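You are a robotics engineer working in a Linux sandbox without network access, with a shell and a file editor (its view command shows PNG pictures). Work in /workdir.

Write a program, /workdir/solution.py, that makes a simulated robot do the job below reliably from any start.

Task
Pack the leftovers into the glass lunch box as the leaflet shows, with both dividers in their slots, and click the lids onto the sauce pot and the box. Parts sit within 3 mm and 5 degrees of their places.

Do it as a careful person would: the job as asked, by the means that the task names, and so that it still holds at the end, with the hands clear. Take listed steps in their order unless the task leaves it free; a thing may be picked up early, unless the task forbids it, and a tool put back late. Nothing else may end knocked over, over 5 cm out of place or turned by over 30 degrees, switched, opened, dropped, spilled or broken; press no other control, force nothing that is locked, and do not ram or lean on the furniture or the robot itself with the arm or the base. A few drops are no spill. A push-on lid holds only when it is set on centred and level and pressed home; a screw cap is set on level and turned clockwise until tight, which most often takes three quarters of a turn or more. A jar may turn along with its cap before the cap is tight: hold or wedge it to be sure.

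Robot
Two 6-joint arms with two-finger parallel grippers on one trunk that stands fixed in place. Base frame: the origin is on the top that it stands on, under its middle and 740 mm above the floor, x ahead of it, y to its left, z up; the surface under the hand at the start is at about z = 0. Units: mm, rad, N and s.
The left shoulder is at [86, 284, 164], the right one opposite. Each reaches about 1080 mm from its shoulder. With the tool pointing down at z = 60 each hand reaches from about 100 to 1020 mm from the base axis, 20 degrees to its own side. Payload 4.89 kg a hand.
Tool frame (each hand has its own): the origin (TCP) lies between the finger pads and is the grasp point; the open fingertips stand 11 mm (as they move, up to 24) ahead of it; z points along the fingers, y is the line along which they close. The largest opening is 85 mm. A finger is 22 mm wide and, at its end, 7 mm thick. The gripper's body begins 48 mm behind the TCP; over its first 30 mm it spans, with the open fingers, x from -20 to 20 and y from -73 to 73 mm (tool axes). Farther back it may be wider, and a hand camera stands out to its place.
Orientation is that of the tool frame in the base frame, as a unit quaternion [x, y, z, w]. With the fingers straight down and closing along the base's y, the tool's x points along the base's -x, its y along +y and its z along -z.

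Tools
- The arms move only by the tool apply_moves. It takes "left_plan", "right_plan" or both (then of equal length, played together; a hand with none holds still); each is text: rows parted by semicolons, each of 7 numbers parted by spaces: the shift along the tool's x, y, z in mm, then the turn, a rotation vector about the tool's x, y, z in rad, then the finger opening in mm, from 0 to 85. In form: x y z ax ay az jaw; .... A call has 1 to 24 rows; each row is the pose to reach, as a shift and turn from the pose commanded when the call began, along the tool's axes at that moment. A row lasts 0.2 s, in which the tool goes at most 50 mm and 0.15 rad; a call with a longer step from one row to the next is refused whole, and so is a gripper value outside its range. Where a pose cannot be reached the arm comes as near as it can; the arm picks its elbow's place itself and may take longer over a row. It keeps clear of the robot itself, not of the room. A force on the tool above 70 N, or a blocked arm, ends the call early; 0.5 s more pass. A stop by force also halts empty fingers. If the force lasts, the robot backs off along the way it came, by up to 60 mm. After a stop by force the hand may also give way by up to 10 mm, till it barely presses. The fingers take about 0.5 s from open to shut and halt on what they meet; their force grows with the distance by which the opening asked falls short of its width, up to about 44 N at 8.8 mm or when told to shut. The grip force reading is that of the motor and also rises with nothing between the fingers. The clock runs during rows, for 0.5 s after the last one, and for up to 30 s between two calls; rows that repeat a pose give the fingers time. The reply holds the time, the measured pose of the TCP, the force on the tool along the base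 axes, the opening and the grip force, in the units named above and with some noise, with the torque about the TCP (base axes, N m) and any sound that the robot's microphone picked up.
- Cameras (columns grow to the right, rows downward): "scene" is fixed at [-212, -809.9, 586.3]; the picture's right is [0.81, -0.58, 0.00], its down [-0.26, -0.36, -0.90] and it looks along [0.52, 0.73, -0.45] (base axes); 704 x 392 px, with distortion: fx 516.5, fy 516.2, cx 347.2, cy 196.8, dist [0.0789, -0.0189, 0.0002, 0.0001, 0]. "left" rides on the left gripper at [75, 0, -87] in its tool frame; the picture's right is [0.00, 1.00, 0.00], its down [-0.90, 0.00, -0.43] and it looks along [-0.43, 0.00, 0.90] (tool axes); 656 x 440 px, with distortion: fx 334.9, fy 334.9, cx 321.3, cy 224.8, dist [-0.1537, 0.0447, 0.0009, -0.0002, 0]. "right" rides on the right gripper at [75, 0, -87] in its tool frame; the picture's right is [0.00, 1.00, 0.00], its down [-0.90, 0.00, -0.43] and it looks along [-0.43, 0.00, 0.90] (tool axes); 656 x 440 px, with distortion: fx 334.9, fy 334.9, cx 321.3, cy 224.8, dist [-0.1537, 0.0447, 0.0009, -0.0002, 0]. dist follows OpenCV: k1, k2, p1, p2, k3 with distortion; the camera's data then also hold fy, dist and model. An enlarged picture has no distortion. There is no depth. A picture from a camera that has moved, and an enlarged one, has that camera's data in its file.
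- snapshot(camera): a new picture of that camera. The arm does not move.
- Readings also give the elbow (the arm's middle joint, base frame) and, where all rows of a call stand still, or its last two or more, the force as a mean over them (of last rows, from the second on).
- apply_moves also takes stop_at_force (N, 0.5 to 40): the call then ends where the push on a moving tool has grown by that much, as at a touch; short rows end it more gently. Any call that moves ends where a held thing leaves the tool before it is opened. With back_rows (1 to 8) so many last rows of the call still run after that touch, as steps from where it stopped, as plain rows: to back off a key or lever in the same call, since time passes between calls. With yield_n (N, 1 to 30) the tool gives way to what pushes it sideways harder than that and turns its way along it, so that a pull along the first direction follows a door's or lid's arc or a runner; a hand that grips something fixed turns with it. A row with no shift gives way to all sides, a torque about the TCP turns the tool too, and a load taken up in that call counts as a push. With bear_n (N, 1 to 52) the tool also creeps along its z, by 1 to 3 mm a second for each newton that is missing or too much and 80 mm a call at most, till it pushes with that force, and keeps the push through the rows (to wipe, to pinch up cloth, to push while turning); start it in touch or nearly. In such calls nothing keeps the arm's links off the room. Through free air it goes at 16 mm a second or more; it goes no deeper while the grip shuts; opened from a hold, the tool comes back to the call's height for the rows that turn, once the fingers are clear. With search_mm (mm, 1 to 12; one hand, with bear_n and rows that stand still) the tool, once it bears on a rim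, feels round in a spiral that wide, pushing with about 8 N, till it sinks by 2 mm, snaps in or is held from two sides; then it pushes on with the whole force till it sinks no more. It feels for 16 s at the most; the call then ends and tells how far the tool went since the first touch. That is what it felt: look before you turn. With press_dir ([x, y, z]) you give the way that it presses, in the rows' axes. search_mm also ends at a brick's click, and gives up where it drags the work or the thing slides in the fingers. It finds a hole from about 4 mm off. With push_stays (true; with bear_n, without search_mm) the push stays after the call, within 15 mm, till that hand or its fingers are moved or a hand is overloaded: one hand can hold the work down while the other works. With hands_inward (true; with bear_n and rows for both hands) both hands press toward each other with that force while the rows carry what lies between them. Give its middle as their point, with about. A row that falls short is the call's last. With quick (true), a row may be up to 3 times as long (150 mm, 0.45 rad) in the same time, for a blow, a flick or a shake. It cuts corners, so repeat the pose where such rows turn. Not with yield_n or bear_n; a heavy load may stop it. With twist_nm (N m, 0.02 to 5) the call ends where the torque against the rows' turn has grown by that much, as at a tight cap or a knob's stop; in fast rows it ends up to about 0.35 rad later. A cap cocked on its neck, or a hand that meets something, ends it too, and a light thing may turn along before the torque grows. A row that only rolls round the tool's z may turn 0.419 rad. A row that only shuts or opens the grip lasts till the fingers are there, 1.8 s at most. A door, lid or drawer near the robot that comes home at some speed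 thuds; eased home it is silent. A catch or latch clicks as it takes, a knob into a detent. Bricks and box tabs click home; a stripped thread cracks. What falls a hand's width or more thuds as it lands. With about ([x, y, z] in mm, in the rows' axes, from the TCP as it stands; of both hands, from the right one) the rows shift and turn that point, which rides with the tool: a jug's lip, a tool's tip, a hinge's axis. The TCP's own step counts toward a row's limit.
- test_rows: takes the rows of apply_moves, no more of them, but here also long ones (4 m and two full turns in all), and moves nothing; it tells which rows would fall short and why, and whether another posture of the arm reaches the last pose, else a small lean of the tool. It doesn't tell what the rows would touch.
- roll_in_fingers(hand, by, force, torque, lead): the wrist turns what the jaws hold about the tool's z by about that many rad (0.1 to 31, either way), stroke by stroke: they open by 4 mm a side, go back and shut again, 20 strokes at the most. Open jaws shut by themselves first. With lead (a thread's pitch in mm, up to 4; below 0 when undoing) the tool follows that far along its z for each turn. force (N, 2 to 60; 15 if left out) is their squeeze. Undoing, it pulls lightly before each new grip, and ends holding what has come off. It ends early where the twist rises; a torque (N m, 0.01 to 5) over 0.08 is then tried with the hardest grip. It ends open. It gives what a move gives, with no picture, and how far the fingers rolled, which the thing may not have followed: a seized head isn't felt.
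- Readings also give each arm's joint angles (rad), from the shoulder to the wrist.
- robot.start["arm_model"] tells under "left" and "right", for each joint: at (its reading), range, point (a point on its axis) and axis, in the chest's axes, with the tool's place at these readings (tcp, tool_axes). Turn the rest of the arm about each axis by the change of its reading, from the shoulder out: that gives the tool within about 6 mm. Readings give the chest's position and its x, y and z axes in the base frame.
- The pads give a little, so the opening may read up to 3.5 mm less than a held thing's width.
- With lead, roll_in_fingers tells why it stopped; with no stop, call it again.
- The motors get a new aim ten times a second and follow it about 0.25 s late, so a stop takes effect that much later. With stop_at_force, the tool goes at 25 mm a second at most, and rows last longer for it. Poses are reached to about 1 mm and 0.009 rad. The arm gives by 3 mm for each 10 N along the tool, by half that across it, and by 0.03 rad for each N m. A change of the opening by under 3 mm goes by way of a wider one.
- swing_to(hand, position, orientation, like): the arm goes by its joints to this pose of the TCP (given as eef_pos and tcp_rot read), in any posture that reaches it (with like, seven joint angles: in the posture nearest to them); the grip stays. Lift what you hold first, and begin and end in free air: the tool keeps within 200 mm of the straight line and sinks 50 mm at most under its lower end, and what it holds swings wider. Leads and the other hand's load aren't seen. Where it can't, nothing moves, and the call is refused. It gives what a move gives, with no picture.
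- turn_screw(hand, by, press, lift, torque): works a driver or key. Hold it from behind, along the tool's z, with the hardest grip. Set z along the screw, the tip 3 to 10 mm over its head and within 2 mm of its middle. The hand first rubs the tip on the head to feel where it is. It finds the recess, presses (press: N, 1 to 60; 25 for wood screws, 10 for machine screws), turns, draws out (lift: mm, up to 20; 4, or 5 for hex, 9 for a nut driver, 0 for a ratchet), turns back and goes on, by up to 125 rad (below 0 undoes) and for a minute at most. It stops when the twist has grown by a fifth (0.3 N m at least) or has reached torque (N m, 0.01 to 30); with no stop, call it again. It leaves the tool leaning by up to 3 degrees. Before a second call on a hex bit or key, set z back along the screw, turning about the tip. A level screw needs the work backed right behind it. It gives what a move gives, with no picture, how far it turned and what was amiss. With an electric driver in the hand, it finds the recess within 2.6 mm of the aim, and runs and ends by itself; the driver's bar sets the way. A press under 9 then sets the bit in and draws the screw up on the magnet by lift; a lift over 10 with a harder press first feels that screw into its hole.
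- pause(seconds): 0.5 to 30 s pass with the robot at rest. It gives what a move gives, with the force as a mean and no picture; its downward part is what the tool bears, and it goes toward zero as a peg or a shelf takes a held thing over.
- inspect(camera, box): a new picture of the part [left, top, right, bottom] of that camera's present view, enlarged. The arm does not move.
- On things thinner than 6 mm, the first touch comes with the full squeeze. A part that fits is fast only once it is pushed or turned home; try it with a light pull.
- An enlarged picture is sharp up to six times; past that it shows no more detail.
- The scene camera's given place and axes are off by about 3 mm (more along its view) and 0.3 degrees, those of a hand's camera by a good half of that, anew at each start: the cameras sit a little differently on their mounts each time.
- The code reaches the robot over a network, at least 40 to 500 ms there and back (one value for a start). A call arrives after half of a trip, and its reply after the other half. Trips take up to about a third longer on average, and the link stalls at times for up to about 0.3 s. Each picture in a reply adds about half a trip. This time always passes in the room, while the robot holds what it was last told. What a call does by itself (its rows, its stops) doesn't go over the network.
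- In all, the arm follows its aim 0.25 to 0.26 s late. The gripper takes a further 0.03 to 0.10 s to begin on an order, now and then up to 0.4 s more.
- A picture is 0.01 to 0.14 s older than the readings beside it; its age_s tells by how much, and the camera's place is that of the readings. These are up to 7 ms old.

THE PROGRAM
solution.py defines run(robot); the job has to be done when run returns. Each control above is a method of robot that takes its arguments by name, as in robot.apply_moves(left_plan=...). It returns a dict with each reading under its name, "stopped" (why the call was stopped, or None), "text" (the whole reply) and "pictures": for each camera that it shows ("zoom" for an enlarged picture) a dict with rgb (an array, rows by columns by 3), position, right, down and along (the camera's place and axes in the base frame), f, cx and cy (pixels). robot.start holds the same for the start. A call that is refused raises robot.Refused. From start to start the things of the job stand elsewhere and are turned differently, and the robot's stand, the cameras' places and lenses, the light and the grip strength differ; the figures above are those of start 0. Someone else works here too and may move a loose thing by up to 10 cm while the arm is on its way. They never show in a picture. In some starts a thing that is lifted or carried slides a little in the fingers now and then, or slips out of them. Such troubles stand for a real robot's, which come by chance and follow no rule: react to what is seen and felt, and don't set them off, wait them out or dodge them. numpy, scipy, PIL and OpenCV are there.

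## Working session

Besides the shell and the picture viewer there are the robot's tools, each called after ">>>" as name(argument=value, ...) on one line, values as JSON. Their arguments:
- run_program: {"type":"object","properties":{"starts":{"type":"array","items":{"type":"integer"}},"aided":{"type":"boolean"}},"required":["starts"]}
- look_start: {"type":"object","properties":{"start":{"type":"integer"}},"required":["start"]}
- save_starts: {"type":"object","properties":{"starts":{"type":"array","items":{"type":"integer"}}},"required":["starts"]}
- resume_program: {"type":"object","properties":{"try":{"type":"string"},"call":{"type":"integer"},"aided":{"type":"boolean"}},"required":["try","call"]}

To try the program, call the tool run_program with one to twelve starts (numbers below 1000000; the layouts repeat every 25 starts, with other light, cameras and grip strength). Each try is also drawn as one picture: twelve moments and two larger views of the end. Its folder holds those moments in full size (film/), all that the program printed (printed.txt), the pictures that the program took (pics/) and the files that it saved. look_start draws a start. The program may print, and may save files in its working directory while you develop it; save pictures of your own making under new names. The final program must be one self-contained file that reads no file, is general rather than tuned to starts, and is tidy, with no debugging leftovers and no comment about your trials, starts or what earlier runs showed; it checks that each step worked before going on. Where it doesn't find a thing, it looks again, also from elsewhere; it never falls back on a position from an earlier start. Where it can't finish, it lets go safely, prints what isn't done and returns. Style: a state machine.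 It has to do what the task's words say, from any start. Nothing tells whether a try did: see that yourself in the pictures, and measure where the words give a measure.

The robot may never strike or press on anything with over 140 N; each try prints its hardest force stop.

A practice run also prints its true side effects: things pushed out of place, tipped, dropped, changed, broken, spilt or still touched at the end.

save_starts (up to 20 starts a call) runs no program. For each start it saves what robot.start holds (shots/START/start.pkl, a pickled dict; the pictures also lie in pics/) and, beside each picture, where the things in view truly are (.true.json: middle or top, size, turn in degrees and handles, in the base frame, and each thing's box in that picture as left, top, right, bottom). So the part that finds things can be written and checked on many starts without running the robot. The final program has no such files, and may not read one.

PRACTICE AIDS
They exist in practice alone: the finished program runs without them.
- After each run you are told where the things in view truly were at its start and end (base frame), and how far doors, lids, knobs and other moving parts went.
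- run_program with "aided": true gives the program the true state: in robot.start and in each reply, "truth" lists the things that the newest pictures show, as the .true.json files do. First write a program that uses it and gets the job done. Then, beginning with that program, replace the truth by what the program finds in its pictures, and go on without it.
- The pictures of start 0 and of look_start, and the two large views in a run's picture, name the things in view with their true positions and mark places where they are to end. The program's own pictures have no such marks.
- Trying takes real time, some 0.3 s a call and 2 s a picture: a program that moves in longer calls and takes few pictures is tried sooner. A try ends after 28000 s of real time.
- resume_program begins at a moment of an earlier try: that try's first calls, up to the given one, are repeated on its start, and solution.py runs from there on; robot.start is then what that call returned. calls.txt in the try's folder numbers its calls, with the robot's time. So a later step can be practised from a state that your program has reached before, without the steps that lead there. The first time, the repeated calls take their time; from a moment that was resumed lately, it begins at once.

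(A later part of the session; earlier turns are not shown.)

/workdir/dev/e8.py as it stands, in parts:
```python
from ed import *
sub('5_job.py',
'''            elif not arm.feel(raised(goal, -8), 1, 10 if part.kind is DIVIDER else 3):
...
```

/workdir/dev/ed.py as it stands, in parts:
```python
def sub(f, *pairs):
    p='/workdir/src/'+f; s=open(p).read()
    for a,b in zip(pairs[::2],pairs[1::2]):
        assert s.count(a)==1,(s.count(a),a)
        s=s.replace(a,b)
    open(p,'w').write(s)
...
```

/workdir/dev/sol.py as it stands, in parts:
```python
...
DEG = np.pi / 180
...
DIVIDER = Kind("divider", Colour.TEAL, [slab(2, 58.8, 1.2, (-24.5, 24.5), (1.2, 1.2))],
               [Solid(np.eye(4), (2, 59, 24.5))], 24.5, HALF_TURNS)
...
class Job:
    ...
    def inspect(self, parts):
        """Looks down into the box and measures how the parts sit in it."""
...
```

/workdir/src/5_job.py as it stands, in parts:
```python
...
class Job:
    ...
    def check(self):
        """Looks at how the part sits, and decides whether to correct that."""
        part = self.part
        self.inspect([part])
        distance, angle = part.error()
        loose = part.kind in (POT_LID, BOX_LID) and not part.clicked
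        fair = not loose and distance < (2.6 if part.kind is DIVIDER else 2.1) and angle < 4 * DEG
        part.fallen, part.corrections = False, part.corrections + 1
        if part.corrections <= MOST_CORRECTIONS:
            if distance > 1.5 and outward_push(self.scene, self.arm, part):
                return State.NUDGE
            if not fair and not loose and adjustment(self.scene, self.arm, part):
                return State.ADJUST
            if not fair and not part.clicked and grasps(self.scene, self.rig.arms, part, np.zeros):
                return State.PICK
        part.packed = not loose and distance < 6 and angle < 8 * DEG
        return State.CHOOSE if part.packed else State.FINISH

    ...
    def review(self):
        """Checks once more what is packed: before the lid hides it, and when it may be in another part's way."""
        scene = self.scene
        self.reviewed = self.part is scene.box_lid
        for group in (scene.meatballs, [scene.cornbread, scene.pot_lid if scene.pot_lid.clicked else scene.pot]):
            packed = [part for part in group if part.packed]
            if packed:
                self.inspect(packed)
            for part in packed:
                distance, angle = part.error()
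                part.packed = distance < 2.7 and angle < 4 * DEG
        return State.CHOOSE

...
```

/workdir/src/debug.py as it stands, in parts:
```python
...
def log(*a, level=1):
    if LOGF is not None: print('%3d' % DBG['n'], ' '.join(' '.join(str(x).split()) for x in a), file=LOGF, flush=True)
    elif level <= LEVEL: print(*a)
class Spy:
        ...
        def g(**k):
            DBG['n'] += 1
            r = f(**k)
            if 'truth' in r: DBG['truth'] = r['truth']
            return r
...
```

```bash
cd /workdir; cat src/4_scene.py; cat src/debug.py; cat dev/build.py
```

```text
# ---------------------------------------------------------------------------------------------- the table and the plan

BAY, SLOT, BALL_PITCH, BALL_LANDING = 62.5, 31, 38.5, 25
CARRY_HEIGHT, HOVER = BOX_RIM + 12, 100
PUSH_REACH, PUSH_HEIGHT = 27.4, 16.5
AGREEMENT = 0.6


class Part(Thing):
    """A thing to be packed. place is where the leaflet wants it and seat where it was last seen, in the box's frame."""

    def __init__(self, kind, x, y=0, bottom=BOX_FLOOR):
        super().__init__(kind)
        self.place, self.seat = shift(x, y, bottom + kind.rest - BOX.rest), None
        self.packed = self.clicked = False
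        self.corrections = self.regrips = 0

    def nearest_place(self):
        """The nearest of the poses that count as its place."""
        if self.kind.is_round:
            return frame(self.place[:3, 3], level(self.seat, 0)[:3, :3])
        return max(self.place @ self.kind.twins, key=lambda twin: np.sum(twin[:3, :3] * self.seat[:3, :3]))

    def error(self):
        """How far, and at what angle, it sits from its place."""
        return length(untwist(inverse(self.seat) @ self.nearest_place()).reshape(2, 3))


class Scene:
    """What is known about the things on the table."""

    def __init__(self):
        self.leaflet, self.plate, self.block, self.box = (Thing(kind) for kind in (LEAFLET, PLATE, BLOCK, BOX))
        self.dividers = [Part(DIVIDER, x) for x in (-SLOT, SLOT)]
        self.meatballs = [Part(MEATBALL, -BAY, y) for y in (-BALL_PITCH, BALL_PITCH, 0)]
        self.cornbread, self.pot = Part(CORNBREAD, 0), Part(POT, BAY)
        self.pot_lid, self.box_lid = Part(POT_LID, BAY, bottom=34.5), Part(BOX_LID, 0, bottom=49)
        self.parts = [*self.dividers, *self.meatballs, self.cornbread, self.pot, self.pot_lid, self.box_lid]
        self.things = [self.leaflet, self.plate, self.block, self.box, *self.parts]
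        self.walls = {}

    def solids(self, *without):
        return [solid for thing in self.things if thing not in without for solid in thing.solids()]

    def obstacles(self, *without):
        return self.solids(*without) + STAND + list(self.walls.values())

    @staticmethod
    def stands_on(thing, pose):
        return thing.pose is not None and thing.solids()[0].distance(np.array([*pose[:2, 3], 2])) < 0

    def support(self, pose):
        """The height of the surface under a pose."""
        for thing, height in ((self.box, BOX_FLOOR), (self.plate, PLATE_WELL), (self.block, BOX_FLOOR)):
            if self.stands_on(thing, pose):
                return height
        return 0

    def put(self, thing, pose):
        thing.pose = pose
        if thing is self.box:
            for part in self.parts:
                if part.seat is not None:
                    part.pose = pose @ part.seat

    def track(self, thing, views, doubt=(5, 5, 0, 0, 0, 0.1), reach=10):
        """Updates a thing's pose if the views show it about where it was. Returns whether, or None if it is hidden."""
        doubt = np.multiply(doubt, (1, 1, 1, 1, 1, not thing.kind.is_round or abs(thing.pose[2, 2]) < 0.9))
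        pose, agreement = refine(thing.kind, thing.pose, views, doubt, self.solids(thing), reach=reach)
        log_fit('track', thing.kind, pose, agreement)  #D
        if agreement is None:
            return None
        if agreement > AGREEMENT:
            self.put(thing, pose)
        return bool(agreement > AGREEMENT)

    def survey(self, views):
        """Finds everything anew, big things first, since their pixels might pass for smaller ones."""
        for view in views:
            view.unclaimed = view.clear.copy()
        for part in self.parts:
            if not part.packed:
                part.pose = part.seat = None
        for thing in [self.leaflet, self.box_lid, self.box, *(part for part in self.parts if part.packed),
                      *self.dividers, self.cornbread, self.block, self.pot_lid, self.pot, *self.meatballs]:
            if thing is self.dividers[0] and not any(divider.packed or divider.fallen for divider in self.dividers):
                self.find_full_block(views)
            elif thing.pose is None or thing not in self.parts:
                self.locate(thing, views)
            if thing.pose is not None and thing is not self.box:
                for view in views:
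                    view.claim(thing)
        plate = find_plate(views)
        self.plate.pose = self.plate.pose if plate is None else plate
        for name, facing, extent in (("left", 90 * DEG, (-650, -150)), ("far", 0, (-500, 500))):
            wall = find_wall(views, facing, extent)
            if wall:
                self.walls[name] = wall
        for part in self.parts:
            if part.pose is not None and not part.packed and not part.fallen:
                part.pose = level(part.pose, self.support(part.pose) + part.kind.rest)
                self.track(part, views, reach=6)
                self.note_seat(part)
        for t in self.things: t.pose is not None and log_fit('survey', t.kind, t.pose)  #D

    def locate(self, thing, views):
        """Searches the views for a thing, near its last pose if it has one."""
        near = () if thing.pose is None else (thing.pose, 140)
        for pose in Search(thing.kind, views, *near).best(thing.fallen)[:1]:
            if thing is self.box:
                pot_end = thing.pose[:3, 0] if near else (0.1, -1, 0)
                pose = max(pose @ BOX.twins, key=lambda twin: twin[:3, 0] @ pot_end)
                pose = refine(BOX, pose, views, (5, 5, 0, 0, 0, 0.1), self.solids(thing))[0]
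            if not near or apart(pose, thing.pose) > 6:
                self.put(thing, pose)

    def note_seat(self, part):
        """Notes whether the part stands in the box as it will in the end, be it at another place."""
        seat = inverse(self.box.pose) @ part.pose
        upright = tilt(seat) < 5 * DEG and abs(seat[2, 3] - part.place[2, 3]) < 3
        part.seat = seat if upright and self.stands_on(self.box, part.pose) else None

    def examine(self, part, views, spot, reach):
        """Finds how a fallen part lies, from views all round a spot. Returns whether they show it."""
        kind, part.pose = part.kind, None
        for thing, view in itertools.product(self.things, views):
            if thing.pose is not None and thing not in (self.box, self.plate):
                view.claim(thing)
        doubt = (4, 4, 4, *np.multiply(0.1 * (kind is not MEATBALL), (1, 1, not kind.is_round)))
        guesses = Search(kind, views, spot, reach).best(True)[:4]
        fits = [refine(kind, frame(pose[:3, 3]) if kind is MEATBALL else pose, views, doubt, self.solids(),
                       pose[:3, :3], 7) for pose in guesses]
        for f in fits: log_fit('study', kind, *f)  #D
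        pose, agreement = max(fits, key=lambda fit: fit[1] or 0, default=(None, None))
        if not agreement or agreement < AGREEMENT:
            return False
        if is_flipped(pose, views) if kind is POT_LID else pose[2, 2] < 0 and kind is not POT:
            pose = pose @ shift(z=kind.hulls[0][:, 2].min() + kind.hulls[0][:, 2].max()) @ HALF_TURNS[1]
        part.pose = self.settled(kind, pose)
        self.note_seat(part)
        return True

    def settled(self, kind, pose):
        """The pose made level and set on the surface below it, if it is nearly so."""
        axis = max([*pose[:3, :3].T, *-pose[:3, :3].T], key=lambda axis: axis[2])
        levelled = displaced(pose, np.array([0, 0, 0, *np.cross(axis, UP)]))
        height = kind.underside(levelled) - self.support(pose)
        return raised(levelled, -height) if kind.radius * length(axis[:2]) < 2 and abs(height) < 2.5 else pose

    def find_full_block(self, views):
        for pose in Search(FULL_BLOCK, views).best()[:1]:
            self.block.pose = pose
            for divider, x in zip(self.dividers, (RACK_SLOT, -RACK_SLOT)):
                divider.pose = level(pose @ shift(x), BOX_FLOOR + DIVIDER.rest)


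Hold = collections.namedtuple("Hold", "tool width opening cost")
Grasp = collections.namedtuple("Grasp", "arm twin hold cost")


def holds(part):
    """The ways to hold a part, cheapest first; tool is the tool's pose in the part's frame."""
    kind, found = part.kind, []

    def add(point, yaw, width, depth, pitches=(0,), cost=0, stance=np.eye(4), edge=0):
        for pitch, (spare, extra) in itertools.product(pitches, ((16, 0), (6, 30))):
            reach = shift(edge * np.sign(pitch), 0, depth - fingertip(width))
            tool = stance @ frame(point) @ pointing_down(yaw * DEG, pitch * DEG) @ reach
            found.append(Hold(tool, width, min(width + spare, 85), cost + extra + 1.5 * abs(pitch)))

    leans, steep = (0, 15, -15, 30, -30, 45, -45), (60, -60, 75, -75, 90, -90)
    tipped = bool(tilt(part.pose) > 30 * DEG)
    if kind is DIVIDER:
        for along in (0, 25, -25):
            add((0, along, 12.5), 90, 4, 14, cost=abs(along))
            add((0, along, 12.5), 90, 4, 8, leans[:5], 15 + abs(along))
        slope = 90 * DEG - tilt(part.pose)
        for along, pitch, side in itertools.product((44, -44, 28, -28), (0, 25, -25), (1, -1)):
            if abs(slope) < 45 * DEG:
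                low = 11 * abs(np.sin(pitch * DEG)) - 1.3 - 24.5 * abs(np.sin(slope))
                add((0, along, low), 90, round(49 * np.cos(slope) + 4 * abs(np.sin(slope))), 0, [pitch],
                    100 - abs(along), turn("y", 90 * DEG + side * slope))
    elif kind is MEATBALL:
        add((0, 0, 0), 0, 33, 6.5 if part.place[1, 3] else 3, leans)
        for aside in (4.5, -4.5):
            add((aside, 0, 0), 0, 33, 4.5, leans[:3], 35)
        add((0, 0, 0), 0, 33, 1, leans[:3], 200)
    elif kind is CORNBREAD:
        add((0, 0, 8), 0, 76, 6, leans)
        add((0, 0, 4), 90, 40, 8, leans, cost=20)
        if tipped:
            add((0, 0, 0), 0, 76, 8, steep)
            add((0, 0, 8), 90, 34, 6, cost=50, stance=STANCES[1])
    elif kind is POT:
        add((0, 0, 8), 0, 43, 6.4, leans + steep * tipped)
    elif kind is POT_LID:
        add((0, 0, -3.2), 0, 50, 0)
        add((0, 0, 0), 0, 50, 0, leans[1:], edge=6)
        if tipped:
            add((0, 0, -3.2), 0, 50, 0, stance=HALF_TURNS[1])
            add((0, 0, 0), 0, 50, 0, leans[1:], stance=HALF_TURNS[1], edge=6)
            add((0, 0, 0), 0, 50, 9, steep)
            add((0, 0, 13), 90, 11, 0, cost=100, stance=STANCES[1])
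    else:
        for along in (0, 18, -18):
            add((along, 0, 13.5), 0, 14, 9.5, leans[:5], 3 * abs(along))
    return sorted(found, key=lambda hold: hold.cost)


def hand_room(tools, opening, solids):
    points = mapped(tools, hand_skin(opening, fine=True))
    return np.where(points[..., 2].min(1) > 0, room(points, 0, solids, 12.), -9)


def shortfall(value, ample, least):
    """A cost that grows from 0 to 1 as the value falls from ample to least, and is infinite below."""
    return np.where(value < least, np.inf, np.clip((ample - value) / (ample - least), 0, 1))


def approach_cost(arm, tools, opening, solids, way, least):
    """What it costs to bring the hand to each tool pose from the given offsets of it; infinite where it can't."""
    solids = solids + arm.other.solids(arm.other.post)
    stations = [tools] + [frame(tools[:, :3, 3] + offset, tools[:, :3, :3]) for offset in way]
    cost = 40 * shortfall(np.min([arm.arm_room(poses, solids) for poses in (stations[0], stations[-1])], 0), 45, 10)
    fine = np.isfinite(cost)
    if fine.any():
        cost[fine] += 40 * shortfall(np.min([hand_room(poses[fine], opening, solids) for poses in stations], 0),
                                     least + 7, least)
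    return cost


def short_of_the_wall(place):
    """The fingers have no room to hold a meatball at an outer place, so it is set down short of it."""
    return shift(y=np.clip(place[1, 3], -BALL_LANDING, BALL_LANDING) - place[1, 3]) @ place


def landing(scene, arm, part, grip, width):
    """Where in the box's frame to let go of a part held with that grip, and what that costs."""
    place, spins, drops, leans = short_of_the_wall(part.place), (0, 180), (0,), (0,)
    if part is scene.pot_lid:
        place = shift(*scene.pot.seat[:2, 3], place[2, 3])
    if part.kind is MEATBALL:
        drops = range(0, 11)
        if place[1, 3]:
            leans = np.sign(place[1, 3]) * np.array([0, 5, 9])
        else:
            spins = [half + way * angle for half in (0, 180) for way in (1, -1) for angle in range(44, 57, 2)]
    options = np.array(list(itertools.product(spins, drops, leans)))
    poses = np.stack([raised(place, drop) @ turn("x", lean * DEG) @ turn("z", spin * DEG)
                      for spin, drop, lean in options])
    tools = scene.box.pose @ poses @ inverse(grip)
    solids = scene.obstacles(part, *[scene.pot] * (part is scene.pot_lid))
    cost = approach_cost(arm, tools, width + 3, solids, np.outer((8, 20, 70), UP), -1)
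    rolls = arm.posture(tools)[0][:, 5]
    cost += options[:, 1] ** 2 + 1.5 * np.abs(rolls - arm.roll(arm.tool)) * (arm.load is part)
    return poses[cost.argmin()], cost.min()


def can_stand(kind, grip):
    """Whether a thing held with that grip can be stood upright on the table."""
    return kind is not DIVIDER and mapped(inverse(grip), hand_skin(50))[:, 2].min() > -kind.rest


def grasps(scene, arms, part, dice, with_landing=True):
    """The feasible ways to pick a part up, cheapest first. dice varies the order after a failure."""
    found, solids = [], scene.obstacles(part)
    for hold, arm in itertools.product(holds(part), arms):
        if len(found) >= 8 and hold.cost > found[7].cost:
            break
        tools = part.pose @ part.kind.twins @ hold.tool
        way = [-distance * tools[:, :3, 2] for distance in (12, 25, 50, HOVER)]
        cost = approach_cost(arm, tools, hold.opening, solids, way, -0.5 if part.fallen or part.seat is not None else 1)
        if np.isfinite(cost).any():
            direct = landing(scene, arm, part, inverse(hold.tool), hold.width)[1] if with_landing else 0
            regrip = 160 if can_stand(part.kind, inverse(hold.tool)) else 300
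            cost += hold.cost + min(direct, regrip) + length(part.pose[:3, 3] - arm.base) / 25
            cost += 3 * np.abs(arm.posture(tools)[0][:, 5] - arm.roll(arm.tool) / 2) + 6 * arm.watching
            cost += dice(len(cost))
            found += [Grasp(arm, part.kind.twins[index], hold, cost[index])
                      for index in np.argsort(cost)[:3] if np.isfinite(cost[index])]
            found.sort(key=lambda grasp: grasp.cost)
    return found


def adjustment(scene, arm, part):
    """A hold, and the tool poses before and after it shifts a part within its bay to where it belongs, or None.

    Where the hand has no room to come down right over the part, the closing fingers do the shifting.
    """
    goal, twins = scene.box.pose @ short_of_the_wall(part.nearest_place()), part.kind.twins
    error = (part.pose - goal)[:3, 3]
    if part.kind in (DIVIDER, BOX_LID) or abs((part.place - part.seat)[0, 3]) > 15 or part.error()[1] > 20 * DEG:
        return None
    choices = [hold for hold in holds(part) if hold.cost <= 30 and tilt(hold.tool) > 179 * DEG]
    if part.kind is MEATBALL:
        goal = frame(goal[:3, 3], scene.box.pose[:3, :3])
        twins = turn("z", np.add.outer((0, 180), np.outer((1, -1), (5, 25, 36, 40, 43, 46, 49))).ravel() * DEG)
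        choices = [Hold(pointing_down(0) @ shift(z=-fingertip(33) - high), 2 * np.sqrt(16.5 ** 2 - high ** 2), opening,
                        high) for high in (0, 5, 8) for opening in (37, 40, 44)]
    solids, best = scene.obstacles(*[scene.pot] * part.clicked), (np.inf, None)
    for hold in choices:
        ends = goal @ twins @ hold.tool
        cost = approach_cost(arm, ends, round(hold.width) + 3, scene.obstacles(part, scene.pot), [20 * UP], 0)
        cost += hold.cost + 2 * np.abs(arm.posture(ends)[0][:, 5] - arm.roll(arm.tool))
        ends, cost = ends[np.isfinite(cost)], cost[np.isfinite(cost)]
        for share in (1, 0.5, 0) if len(ends) else ():
            starts, left = frame(share * error) @ ends, (1 - share) * np.abs(ends[:, :3, 0] @ error)
            total = 3 * approach_cost(arm, raised(starts, 3), hold.opening, solids, [20 * UP, 50 * UP], 0.5)
            total += cost + 8 * left ** 2
            if total.min() < best[0]:
                best = total.min(), (hold, starts[total.argmin()], ends[total.argmin()])
    return best[1]


def outward_push(scene, arm, part):
    """Tool poses before and after the shut fingers' back pushes a meatball out toward its place, or None.

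    A long push stops short, which leaves the next one some way on which to steer.
    """
    way, outward = (part.place - part.seat)[:3, 3], np.sign(part.place[1, 3])
    if outward * way[1] < 0.8 or abs(way[0]) > 15:
        return None
    short = 5 if outward * way[1] > 8.5 else 0
    for limit in np.arange(28, -1, -4) * DEG:
        slant = np.clip(np.arctan2(way[0], outward * way[1] - short), -limit, limit)
        along = np.array([np.sin(slant), outward * np.cos(slant), 0])
        touch = (*part.seat[:2, 3], PUSH_HEIGHT + fingertip(0) - BOX.rest) - PUSH_REACH * along
        axes = pointing_down(heading(along) + np.array([90, -90]) * DEG)
        starts, ends = (scene.box.pose @ frame(touch + reach * along) @ axes for reach in (-3, way @ along - short))
        cost = sum(approach_cost(arm, tools, 0, scene.obstacles(part), [55 * UP], 1.5 * bool(limit))
                   for tools in (starts, ends))
        cost += 5 * np.abs(arm.posture(starts)[0][:, 5] - arm.roll(arm.tool))
        if np.isfinite(cost.min()):
            return starts[cost.argmin()], ends[cost.argmin()]
    return None


def free_spot(scene, arm):
    """A pose on a clear and handy part of the table in which the arm can stand its load, or None."""
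    part, solids = arm.load, scene.obstacles(arm.load)
    if not can_stand(part.kind, arm.grip):
        return None
    spots = np.array(list(itertools.product(range(160, 560, 20), range(-420, 421, 20), [part.kind.rest])), float)
    poses = (frame(spots)[:, None] @ turn("z", np.arange(0, 360, 45) * DEG)).reshape(-1, 4, 4)
    outline, upright = np.concatenate([solid.skin(20) for solid in part.kind.solids]), holds(part)[0].tool
    cost = 60 * shortfall(room(mapped(poses, outline), 0, solids + arm.solids()[:3]), 45, 20)
    cost += apart(poses, part.pose) / 15
    poses, cost = poses[np.argsort(cost)[:1200]], np.sort(cost)[:1200]
    handy = [[each.arm_room(raised(poses @ upright, height), solids + each.other.solids(each.other.post))
              for height in (0, HOVER)] for each in (arm, arm.other)]
    cost += 60 * shortfall(np.min(handy, 1).max(0), 60, 35)
    poses, cost = poses[np.argsort(cost)[:300]], np.sort(cost)[:300]
    cost += approach_cost(arm, poses @ inverse(arm.grip), 85, solids, [CARRY_HEIGHT * UP], 3)
    return poses[cost.argmin()] if np.isfinite(cost.min()) else None


def meetings(scene, giver):
    """The ways for the other hand to take a hand's load in the air, best first: the load's pose, and the grasp."""
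    part, taker, found = giver.load, giver.other, []
    given = inverse(giver.grip)
    hand, solids = [solid.carried(given) for solid in hand_solids(min(giver.gap + 10, 85))], scene.obstacles(part)
    spots = frame(list(itertools.product((300, 370, 440), (-80, 0, 80), (150, 210))))
    spots = (spots[:, None] @ turn("z", np.arange(-60, 61, 15) * DEG)).reshape(-1, 4, 4)
    for hold in holds(part):
        tools = part.kind.twins @ hold.tool
        if hold.opening < min(hold.width + 16, 85) or tilt(hold.tool) < 130 * DEG:
            continue
        gaps = np.min([room(mapped(backed(tools, back), hand_skin(hold.opening)), 0, hand) for back in (0, 25, 50)], 0)
        costs = hold.cost + 100 * shortfall(gaps, 30, 8) - 100 * tools[:, :3, 2] @ given[:3, 2]
        for index in np.argsort(costs)[:min(4, np.isfinite(costs).sum())]:
            up = -unit(given[:3, 2] + tools[index, :3, 2])
            left = giver.side * unit(tools[index, :3, 2] - given[:3, 2])
            poses = spots @ frame(axes=[np.cross(left, up), left, up])
            cost = costs[index] + poses[:, 2, 3] / 10
            for arm, each in ((giver, poses @ given), (taker, poses @ tools[index])):
                cost += 60 * shortfall(np.minimum(*(arm.free_room(backed(each, back), solids) for back in (0, HOVER))),
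                                       50, 20)
                cost += 30 * np.abs(arm.posture(each)[0][:, 4] - np.pi / 2) ** 2
            found += [(poses[best], Grasp(taker, part.kind.twins[index], hold, cost[best]))
                      for best in np.argsort(cost)[:2] if np.isfinite(cost[best])]
    return sorted(found, key=lambda meeting: meeting[1].cost)


def viewpoints(arm, target, distance, solids, angle=12 * DEG):
    """Clear upright tool poses from which the camera sees the target at that angle from straight above."""
    sight = shift(*(distance * np.array([np.sin(angle), 0, -np.cos(angle)]) - CAMERA[:3, 3]))
    tools = frame(target[:3, 3]) @ pointing_down(heading(target[:3, 0]) + np.arange(0, 360, 15) * DEG) @ sight
    return tools[arm.free_room(tools, solids + arm.other.solids(arm.other.post)) > 20]


def watch_post(scene, arm):
    """Where an idle hand waits: out of the other's way, with the box in its camera's view."""
    box = scene.box.pose[:3, 3]
    spots = np.array(list(itertools.product((340, 400, 460), arm.side * np.arange(240, 441, 20), [330])), float)
    tools = frame(spots) @ pointing_down(heading(box - spots), -10 * DEG)
    cost = 300 * shortfall(arm.free_room(tools, scene.obstacles()), 50, 15)
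    return tools[np.argmin(cost + np.abs(arm.side * (spots[:, 1] - box[1]) - 370) + np.abs(spots[:, 0] - 400) / 3)]


import pickle as _pickle
LEVEL = 1
LOGF = None
DBG = {'truth': [], 'n': 0, 'job': None}
np.set_printoptions(suppress=True, linewidth=250)
def log(*a, level=1):
    if LOGF is not None: print('%3d' % DBG['n'], ' '.join(' '.join(str(x).split()) for x in a), file=LOGF, flush=True)
    elif level <= LEVEL: print(*a)
class Spy:
    def __init__(s, robot):
        global LOGF
        LOGF = open('log.txt', 'w'); s.r = robot; s.start = robot.start; DBG['pk'] = open('looks.pkl', 'wb')
    def __getattr__(s, name):
        f = getattr(s.r, name)
        if name == 'Refused': return f
        def g(**k):
            DBG['n'] += 1
            r = f(**k)
            if 'truth' in r: DBG['truth'] = r['truth']
            return r
        return g
def log_move(rig, order):
    L = rig.reading; h = 'left' if 'left_plan' in order else 'right'
    extra = [l[:90] for l in L['text'].split('\n') if not l.startswith(('left_', 'right_', 'chest', 'clock', 'hardest', 'stops so', 'truth', 'left joints', 'right joints'))]
    log('    mv', h[0], L['clock'], order[h + '_plan'].count(';') + 1, L[h + '_eef_pos'], 'F', L[h + '_force'], 'g', L[h + '_finger_gap'], L[h + '_grasp_force'], *[f'{k}={v}' for k, v in order.items() if 'plan' not in k], *extra)
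def log_picture(arm, picture, screens):
    job = DBG['job']
    things = [(t.kind.name, t.pose) for t in job.scene.things] if job else []
    _pickle.dump(dict(n=DBG['n'], arm=arm.name, pic={k: v for k, v in picture.items() if k != 'rgb'}, screens=[(s.pose, s.half, s.rounding) for s in screens], offset=arm.eye.offset, cast=arm.eye.cast, tool=arm.tool, gap=arm.gap, things=things, truth=DBG['truth']), DBG['pk']); DBG['pk'].flush()
TRUE_NAMES = {'lunch box': 'glass lunch box', 'box lid': 'lunch box lid', 'pot lid': 'sauce pot lid', 'plate': 'supper plate'}
def true_of(kind, pose):
    T = [t for t in DBG['truth'] if t['name'] == TRUE_NAMES.get(kind.name, kind.name)]
    return min(T, key=lambda t: length(t['centre'] - pose[:3, 3])) if T else None
def log_fit(tag, kind, pose, q=None):
    t = true_of(kind, pose); o = ''
    if t: o = f"ERR {(pose[:3, 3] - t['centre']).round(1)} " + ('' if kind.is_round else 'y%.1f' % ((heading(pose[:3, 0]) / DEG - t['yaw'] + 90) % 180 - 90)) + f" truetilt {t['tilt']}"
    log('  fit', tag, kind.name, pose[:3, 3].round(1), 'tilt %.1f' % (tilt(pose) / DEG), 'q', q and round(q, 2), o)
def log_seat(part, box):
    t, b = true_of(part.kind, part.pose), true_of(BOX, box.pose); o = ''
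    if t and b:
        B = frame(b['centre']) @ turn('z', b['yaw'] * DEG)
        if B[:3, 0] @ box.pose[:3, 0] < 0: B = B @ HALF_TURNS[0]
        o = f"TRUE {(mapped(inverse(B), [t['centre']])[0] - part.place[:3, 3]).round(1)} yaw {(t['yaw'] - b['yaw'] + 90) % 180 - 90} tilt {t['tilt']}"
    log('  SEAT', part.kind.name, 'seen', ((inverse(box.pose) @ part.pose)[:3, 3] - part.place[:3, 3]).round(1), o)
DRILL = None
if DRILL:
    _choose, _carry = Job.choose, Job.carry
    def choose(self):
        sc = self.scene
        if 'rng' not in DBG:
            DBG['rng'] = np.random.default_rng(int(self.robot.start['pictures']['left']['rgb'].sum())); DBG['drops'] = {}
            DBG['want'] = [sc.parts[abs(i)] for i in DRILL]
            for i in DRILL:
                if i < 0: DBG['drops'][sc.parts[-i]] = 1
            sc.parts = DBG['want'] + [p for p in sc.parts if p not in DBG['want']]
        self.reviewed = True
        if all(p.packed for p in DBG['want']) or len(self.setbacks) > len(DRILL) + 3: return State.FINISH
        return _choose(self)
    def carry(self):
        arm, part, rng = self.arm, self.part, DBG['rng']
        if part not in DBG['drops']:
            DBG['drops'][part] = 1
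            self.landing = landing(self.scene, arm, part, arm.grip, arm.width)[0]
            way = arm.sweep(arm.tool, self.over_landing(CARRY_HEIGHT), 32)
            for pitch in np.array([80, 65, 50, 35]) * DEG * {MEATBALL: 0, POT: 0.45, BOX_LID: 0.2, DIVIDER: 0.2}.get(part.kind, 1):
                mid = way[int(rng.uniform(.1, .6) * len(way))]
                sol = self.scene.obstacles(part)
                goals = [raised(mid, 30) @ turn('z', yaw) @ turn('x' if part.kind is DIVIDER else 'y', pitch * s) for s in (1, -1) for yaw in (0, 1.5, -1.5, 3)]
                goals = [g for g in goals if arm.free_room(g[None], sol + arm.other.solids())[0] > 20 and arm.route(g, sol + arm.other.solids())]
                if goals and pitch:
                    arm.travel(goals[0], sol); way = np.stack([arm.tool] * 4); break
            k = max(1, int(rng.uniform(.15, .8) * len(way)))
            rows = arm.rows(way[:k + 2], arm.jaw); key = list(rows)[0]; r = rows[key].split(';')
            r = r[:k - 1] + [' '.join(x.split()[:6] + [str(min(85, arm.width + 6))]) for x in r[k - 1:]]
            self.rig.move(**{key: ';'.join(r)}); arm.set_jaw(0)
            raise Trouble('DRILL DROP')
        return _carry(self)
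    Job.choose, Job.carry = choose, carry
import sys,glob,re
# build.py [dev|final] [out]
mode=sys.argv[1] if len(sys.argv)>1 else 'dev'
out=sys.argv[2] if len(sys.argv)>2 else 'solution.py'
txt=''.join(open(f).read() for f in sorted(glob.glob('/workdir/src/[0-9]*.py')))
if mode=='dev': txt+='\n'+open('/workdir/src/debug.py').read()
else: txt=''.join(l for l in txt.splitlines(True) if not l.rstrip().endswith('#D'))
open('/workdir/'+out,'w').write(txt)
```

```bash
cd /workdir; python3 dev/sum.py 022 | cut -c1-220 | head -150; cat dev/sum.py; ls runs | tail -5; ls runs/022* | head -30
```

```text
## 022_start14 368 d0.2/0.5 d0.6/0.5 m0.8/0.4 m1.1/1.4 m0.4/1.0 c0.6/1.0 s0.4/1.0 p2.2/0.5 p0.4/1.7 m0.9/0.4 m1.2/1.4 m0.4/1.0 c0.5/1.0 p0.4/1.7 b0.0/0.0
     54 SLID [0.446 0.805 4.277 0. 0.005 0.003]; 245 SLID [-0.024 -0.444 3.435 0. 0.001 0. ]; 314 NOTE adjust 66 0.0 [64.4 -1.1 27.1] 180; 351 SLID [ 0.121 0.403 5.723 -0.002 0.002 -0.002]
## 022_start27 372 d0.4/0.1 d0.2/0.1 m0.3/0.3 m0.5/0.7 m0.9/0.4 c1.0/1.0 s1.0/0.8 p1.3/1.8 m0.9/0.5 m0.5/1.0 m1.2/0.4 c0.9/1.0 p1.3/1.8 b0.0/0.0
     163 SET_ASIDE meatball
## 022_start35 334 d0.5/0.4 d0.6/0.6 d0.9/0.6 m0.8/0.4 m0.6/1.3 m2.1/2.2 c0.3/0.0 s0.1/0.2 p0.9/0.8 m0.4/1.1 m0.4/1.1 m2.2/2.2 c0.6/0.0 p1.0/0.8 b0.0/0.0
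## 022_start36 446 d1.3/1.5 d0.8/1.1 m1.0/1.3 m18.5/18.5 m0.4/0.6 m3.5/3.9 m1.0/1.5 c0.7/1.0 s1.1/1.9 p0.4/1.2 m1.0/0.6 m1.3/0.6 m1.3/1.5 c0.6/1.0 p0.4/1.2 b0.0/0.0
     102 fingers missed meatball; 203 NOTE adjust 40 8 [-64.2 20.1 22.8] -155; 270 NOTE adjust 37 8 [-61.8 -1.6 22.8] -134; 298 LEFT TOOL; 315 STUDY cornbread; 344 SLID [ 0.132 -0.061 4.048 -0. 0.001 0. ]
## 022_start37 398 d2.3/1.1 d0.1/0.4 m0.9/0.4 m1.0/0.2 m2.9/2.8 m3.5/2.9 m2.1/1.7 m0.9/0.5 c0.9/0.0 s0.5/1.4 p1.4/1.5 m0.9/0.7 m1.3/0.2 m0.9/1.4 c0.5/1.4 p1.8/1.5 b0.0/0.0
     216 NOTE adjust 37 8 [-62.5 -0. 22.8] -134; 231 NOTE adjust 37 8 [-62.5 -0. 22.8] 134; 253 NOTE adjust 37 8 [-61.4 -0. 22.8] 137
## 022_start38 352 d0.5/1.5 d1.3/0.6 m1.4/1.1 m1.2/1.4 m0.5/0.9 c0.5/1.4 s0.9/1.5 p1.7/2.5 m1.6/1.0 m1.6/0.4 m0.8/0.9 c0.7/1.4 p1.5/2.5 b0.0/0.0
     138 meatball is not where it was
## 022_start39 327 d0.7/1.1 d0.1/1.0 m0.9/1.1 m1.1/0.9 m1.5/2.6 c0.4/0.0 s0.1/0.4 p0.9/0.7 m1.0/0.9 m1.0/1.4 m1.4/2.6 c0.3/0.0 p0.9/0.7 b0.0/0.0
## 022_start50 418 d2.3/0.9 d2.0/0.3 m0.6/0.5 m0.8/0.5 m1.2/1.4 c1.0/0.0 s0.8/1.7 p2.2/2.4 p0.8/0.6 m0.5/1.2 m0.6/1.5 m1.4/1.4 c0.5/0.0 p1.0/0.6 b0.0/0.0
     85 RIM 0; 87 RIM 1.3; 105 meatball is not where it was; 272 SET_ASIDE cornbread; 370 NOTE adjust 66 0.0 [60.3 -0. 27.1] 0
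## 022_start51 317 d1.4/0.2 d0.8/0.2 m0.8/0.5 m1.2/1.5 m1.6/1.9 c0.6/1.0 s0.5/0.7 p1.1/0.7 m0.3/0.9 m1.0/2.3 m1.6/1.9 c0.7/1.0 p1.0/0.7 b0.0/0.0
## 022_start52 377 d0.5/0.1 d0.6/0.9 m0.4/1.2 m0.8/1.2 m0.2/0.4 c0.3/0.0 s0.2/0.9 p0.8/0.9 m0.3/0.8 m1.0/1.0 m0.0/0.4 c0.4/0.0 p0.8/0.9 b0.0/0.0
     74 SLID [-1.513 1.622 2.891 0.001 0.001 0.001]; 96 SET_ASIDE meatball; 265 sauce pot is not where it was
## 022_start53 311 d0.2/0.4 d0.5/0.6 m0.7/1.2 m1.2/1.3 m0.2/0.9 c1.1/1.4 s0.3/0.5 p0.1/0.5 m1.2/0.3 m1.5/1.0 m0.5/0.9 c1.3/1.4 p0.3/0.5 b0.0/0.0
     71 SLID [ 0.152 0.187 4.874 -0. 0.001 0. ]
## 022_start54 340 d1.4/0.7 d0.2/0.6 m0.1/0.2 m0.6/0.3 m1.1/1.7 c1.5/1.0 s0.9/1.1 p1.9/2.1 m0.5/1.2 m0.4/0.3 m1.2/1.7 c1.2/1.0 p1.8/2.1 b0.0/0.0
     55 RIM 0; 58 RIM 1.3; 86 RIM 0; 89 RIM 1.3
import sys,glob,re
# sum.py RUN : one compact block a start
for d in sorted(glob.glob(f'/workdir/runs/{sys.argv[1]}_*'),key=lambda d:int(re.findall(r'\d+',d)[-1])):
    L=open(d+'/log.txt').read().split('\n'); out=[]; seats=[]
    for l in L:
        w=l.split()
        if len(w)<2: continue
        if w[1] in('TROUBLE','SLID','RIM','NOTE'): out.append(re.sub(r'stopped in row.*held thing left.*','LEFT TOOL',' '.join(w))[:150].replace('TROUBLE ','').replace('the ',''))
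        if w[1]=='STATE' and w[2] in('SET_ASIDE','HAND_OVER','STUDY'): out.append(' '.join(w[:1]+w[2:-1]))
        if w[1]=='mv' and 'thud' in l: out.append(w[0]+' thud')
        if w[1]=='SEAT':
            v=[[float(x) for x in g.split()] for g in re.findall(r'\[([^\]]*)\]',l)]
            if w[2]!='meatball' or 'NUDGE' not in L[L.index(l)+1]: seats.append(w[2][0]+'/'.join('%.1f'%((a[0]**2+a[1]**2)**.5) for a in v))
    print('##',d.split('/')[-1],L[-2].split()[0],' '.join(seats)); 
    o=[]
    for x in out:
        if o and o[-1][0].split()[1:]==x.split()[1:]: o[-1][1]+=1
        else: o.append([x,1])
    if o: print('    ','; '.join(x+(f' x{n}' if n>1 else '') for x,n in o))
022_start50
022_start51
022_start52
022_start53
022_start54
runs/022_start14:
calls.txt
film
film.png
log.txt
looks.pkl
pics
printed.txt
solution.py

runs/022_start27:
calls.txt
film
film.png
log.txt
looks.pkl
pics
printed.txt
solution.py

runs/022_start35:
calls.txt
film
film.png
log.txt
looks.pkl
pics
printed.txt
solution.py
```

```bash
cd /workdir; cat > dev/stat.py <<'E'
import sys,glob,re,collections,numpy as np
np.set_printoptions(precision=2,suppress=True)
D=collections.defaultdict(list)
for run in sys.argv[1:]:
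  for d in glob.glob(f'/workdir/runs/{run}_*'):
    try: L=open(d+'/log.txt').read().split('\n')
    except: continue
    for l in L:
        m=re.match(r'\s*\d+ SEAT (.*) seen \[(.*?)\] TRUE \[(.*?)\]',l)
        if m:
            s,t=(np.array(g.split(),float)[:2] for g in m.groups()[1:])
            if np.hypot(*t)<5: D[m.group(1)].append((*s,*t))
for k,v in D.items():
    v=np.array(v); e=v[:,:2]-v[:,2:]
    print(k,len(v),'seen mean',v[:,:2].mean(0),'sd',v[:,:2].std(0),'| true mean',v[:,2:].mean(0),'sd',v[:,2:].std(0),'| meas err mean',e.mean(0),'sd',e.std(0),'max',np.abs(e).max(0))
E
python3 dev/stat.py 022; echo; python3 dev/stat.py 016 017 019 022; ls runs | cut -c1-3 | uniq -c | tr '\n' ' '
```

```text
divider 25 seen mean [ 0.04 -0.11] sd [0.35 0.98] | true mean [-0.08 -0.12] sd [0.46 0.59] | meas err mean [0.12 0.01] sd [0.41 0.86] max [0.9 1.9]
meatball 88 seen mean [0.17 0.09] sd [0.84 1.82] | true mean [0.3  0.18] sd [0.87 1.71] | meas err mean [-0.13 -0.1 ] sd [0.62 0.6 ] max [1.7 1.4]
cornbread 24 seen mean [ 0.09 -0.12] sd [0.63 0.45] | true mean [-0.16 -0.17] sd [0.69 0.56] | meas err mean [0.25 0.05] sd [0.52 0.34] max [1.1 0.7]
sauce pot 12 seen mean [-0.23 -0.03] sd [0.42 0.47] | true mean [-0.48 -0.15] sd [0.73 0.71] | meas err mean [0.26 0.12] sd [0.47 0.56] max [0.9 1.2]
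pot lid 26 seen mean [ 0.08 -0.07] sd [0.98 0.75] | true mean [-0.17  0.11] sd [1.1 0.9] | meas err mean [ 0.25 -0.18] sd [0.5  0.55] max [1.4 1.2]
box lid 12 seen mean [0. 0.] sd [0. 0.] | true mean [0. 0.] sd [0. 0.] | meas err mean [0. 0.] sd [0. 0.] max [0. 0.]

divider 74 seen mean [-0.   -0.15] sd [0.38 0.87] | true mean [-0.07 -0.19] sd [0.55 0.62] | meas err mean [0.07 0.04] sd [0.46 0.72] max [0.9 1.9]
meatball 220 seen mean [ 0.14 -0.06] sd [0.87 1.75] | true mean [0.41 0.06] sd [0.91 1.66] | meas err mean [-0.26 -0.12] sd [0.56 0.6 ] max [1.7 1.6]
cornbread 61 seen mean [-0.01 -0.18] sd [0.65 0.46] | true mean [ 0.02 -0.2 ] sd [0.69 0.58] | meas err mean [-0.03  0.02] sd [0.57 0.4 ] max [1.5 0.9]
sauce pot 32 seen mean [-0.12  0.05] sd [0.53 0.53] | true mean [-0.26 -0.05] sd [0.6  0.67] | meas err mean [0.14 0.1 ] sd [0.49 0.52] max [1.  1.3]
pot lid 60 seen mean [0.17 0.02] sd [1.04 0.77] | true mean [0.03 0.07] sd [1.04 0.87] | meas err mean [ 0.14 -0.05] sd [0.54 0.46] max [1.4 1.2]
box lid 27 seen mean [0. 0.] sd [0. 0.] | true mean [0. 0.] sd [0. 0.] | meas err mean [0. 0.] sd [0. 0.] max [0. 0.]
      1 002       1 004       1 005       1 006       1 007       1 008       1 009       1 010       1 011      12 012       2 013       2 014      12 015      12 016      12 017       6 018       1 019       6 020       6 021      12 022 
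```

```bash
cd /workdir/dev; python3 - <<'E'
from ed import *
import inspect; print(inspect.getsource(sub))
E
```

```text
def sub(f, *pairs):
    p='/workdir/src/'+f; s=open(p).read()
    for a,b in zip(pairs[::2],pairs[1::2]):
        assert s.count(a)==1,(s.count(a),a)
        s=s.replace(a,b)
    open(p,'w').write(s)
```

```bash
cd /workdir/dev; python3 - <<'E'
from ed import *
sub('5_job.py',
"""        fair = not loose and distance < (2.6 if part.kind is DIVIDER else 2.1) and angle < 4 * DEG
""",
"""        allowed = 2.6 if part.kind is DIVIDER else 1.75 + 0.1 * part.corrections
        fair = not loose and distance < allowed and angle < 4 * DEG
""",
"part.packed = distance < 2.7 and angle < 4 * DEG","part.packed = distance < 2.5 and angle < 4 * DEG")
E
cd ..; python3 dev/build.py dev
```

```text
(no output)
```

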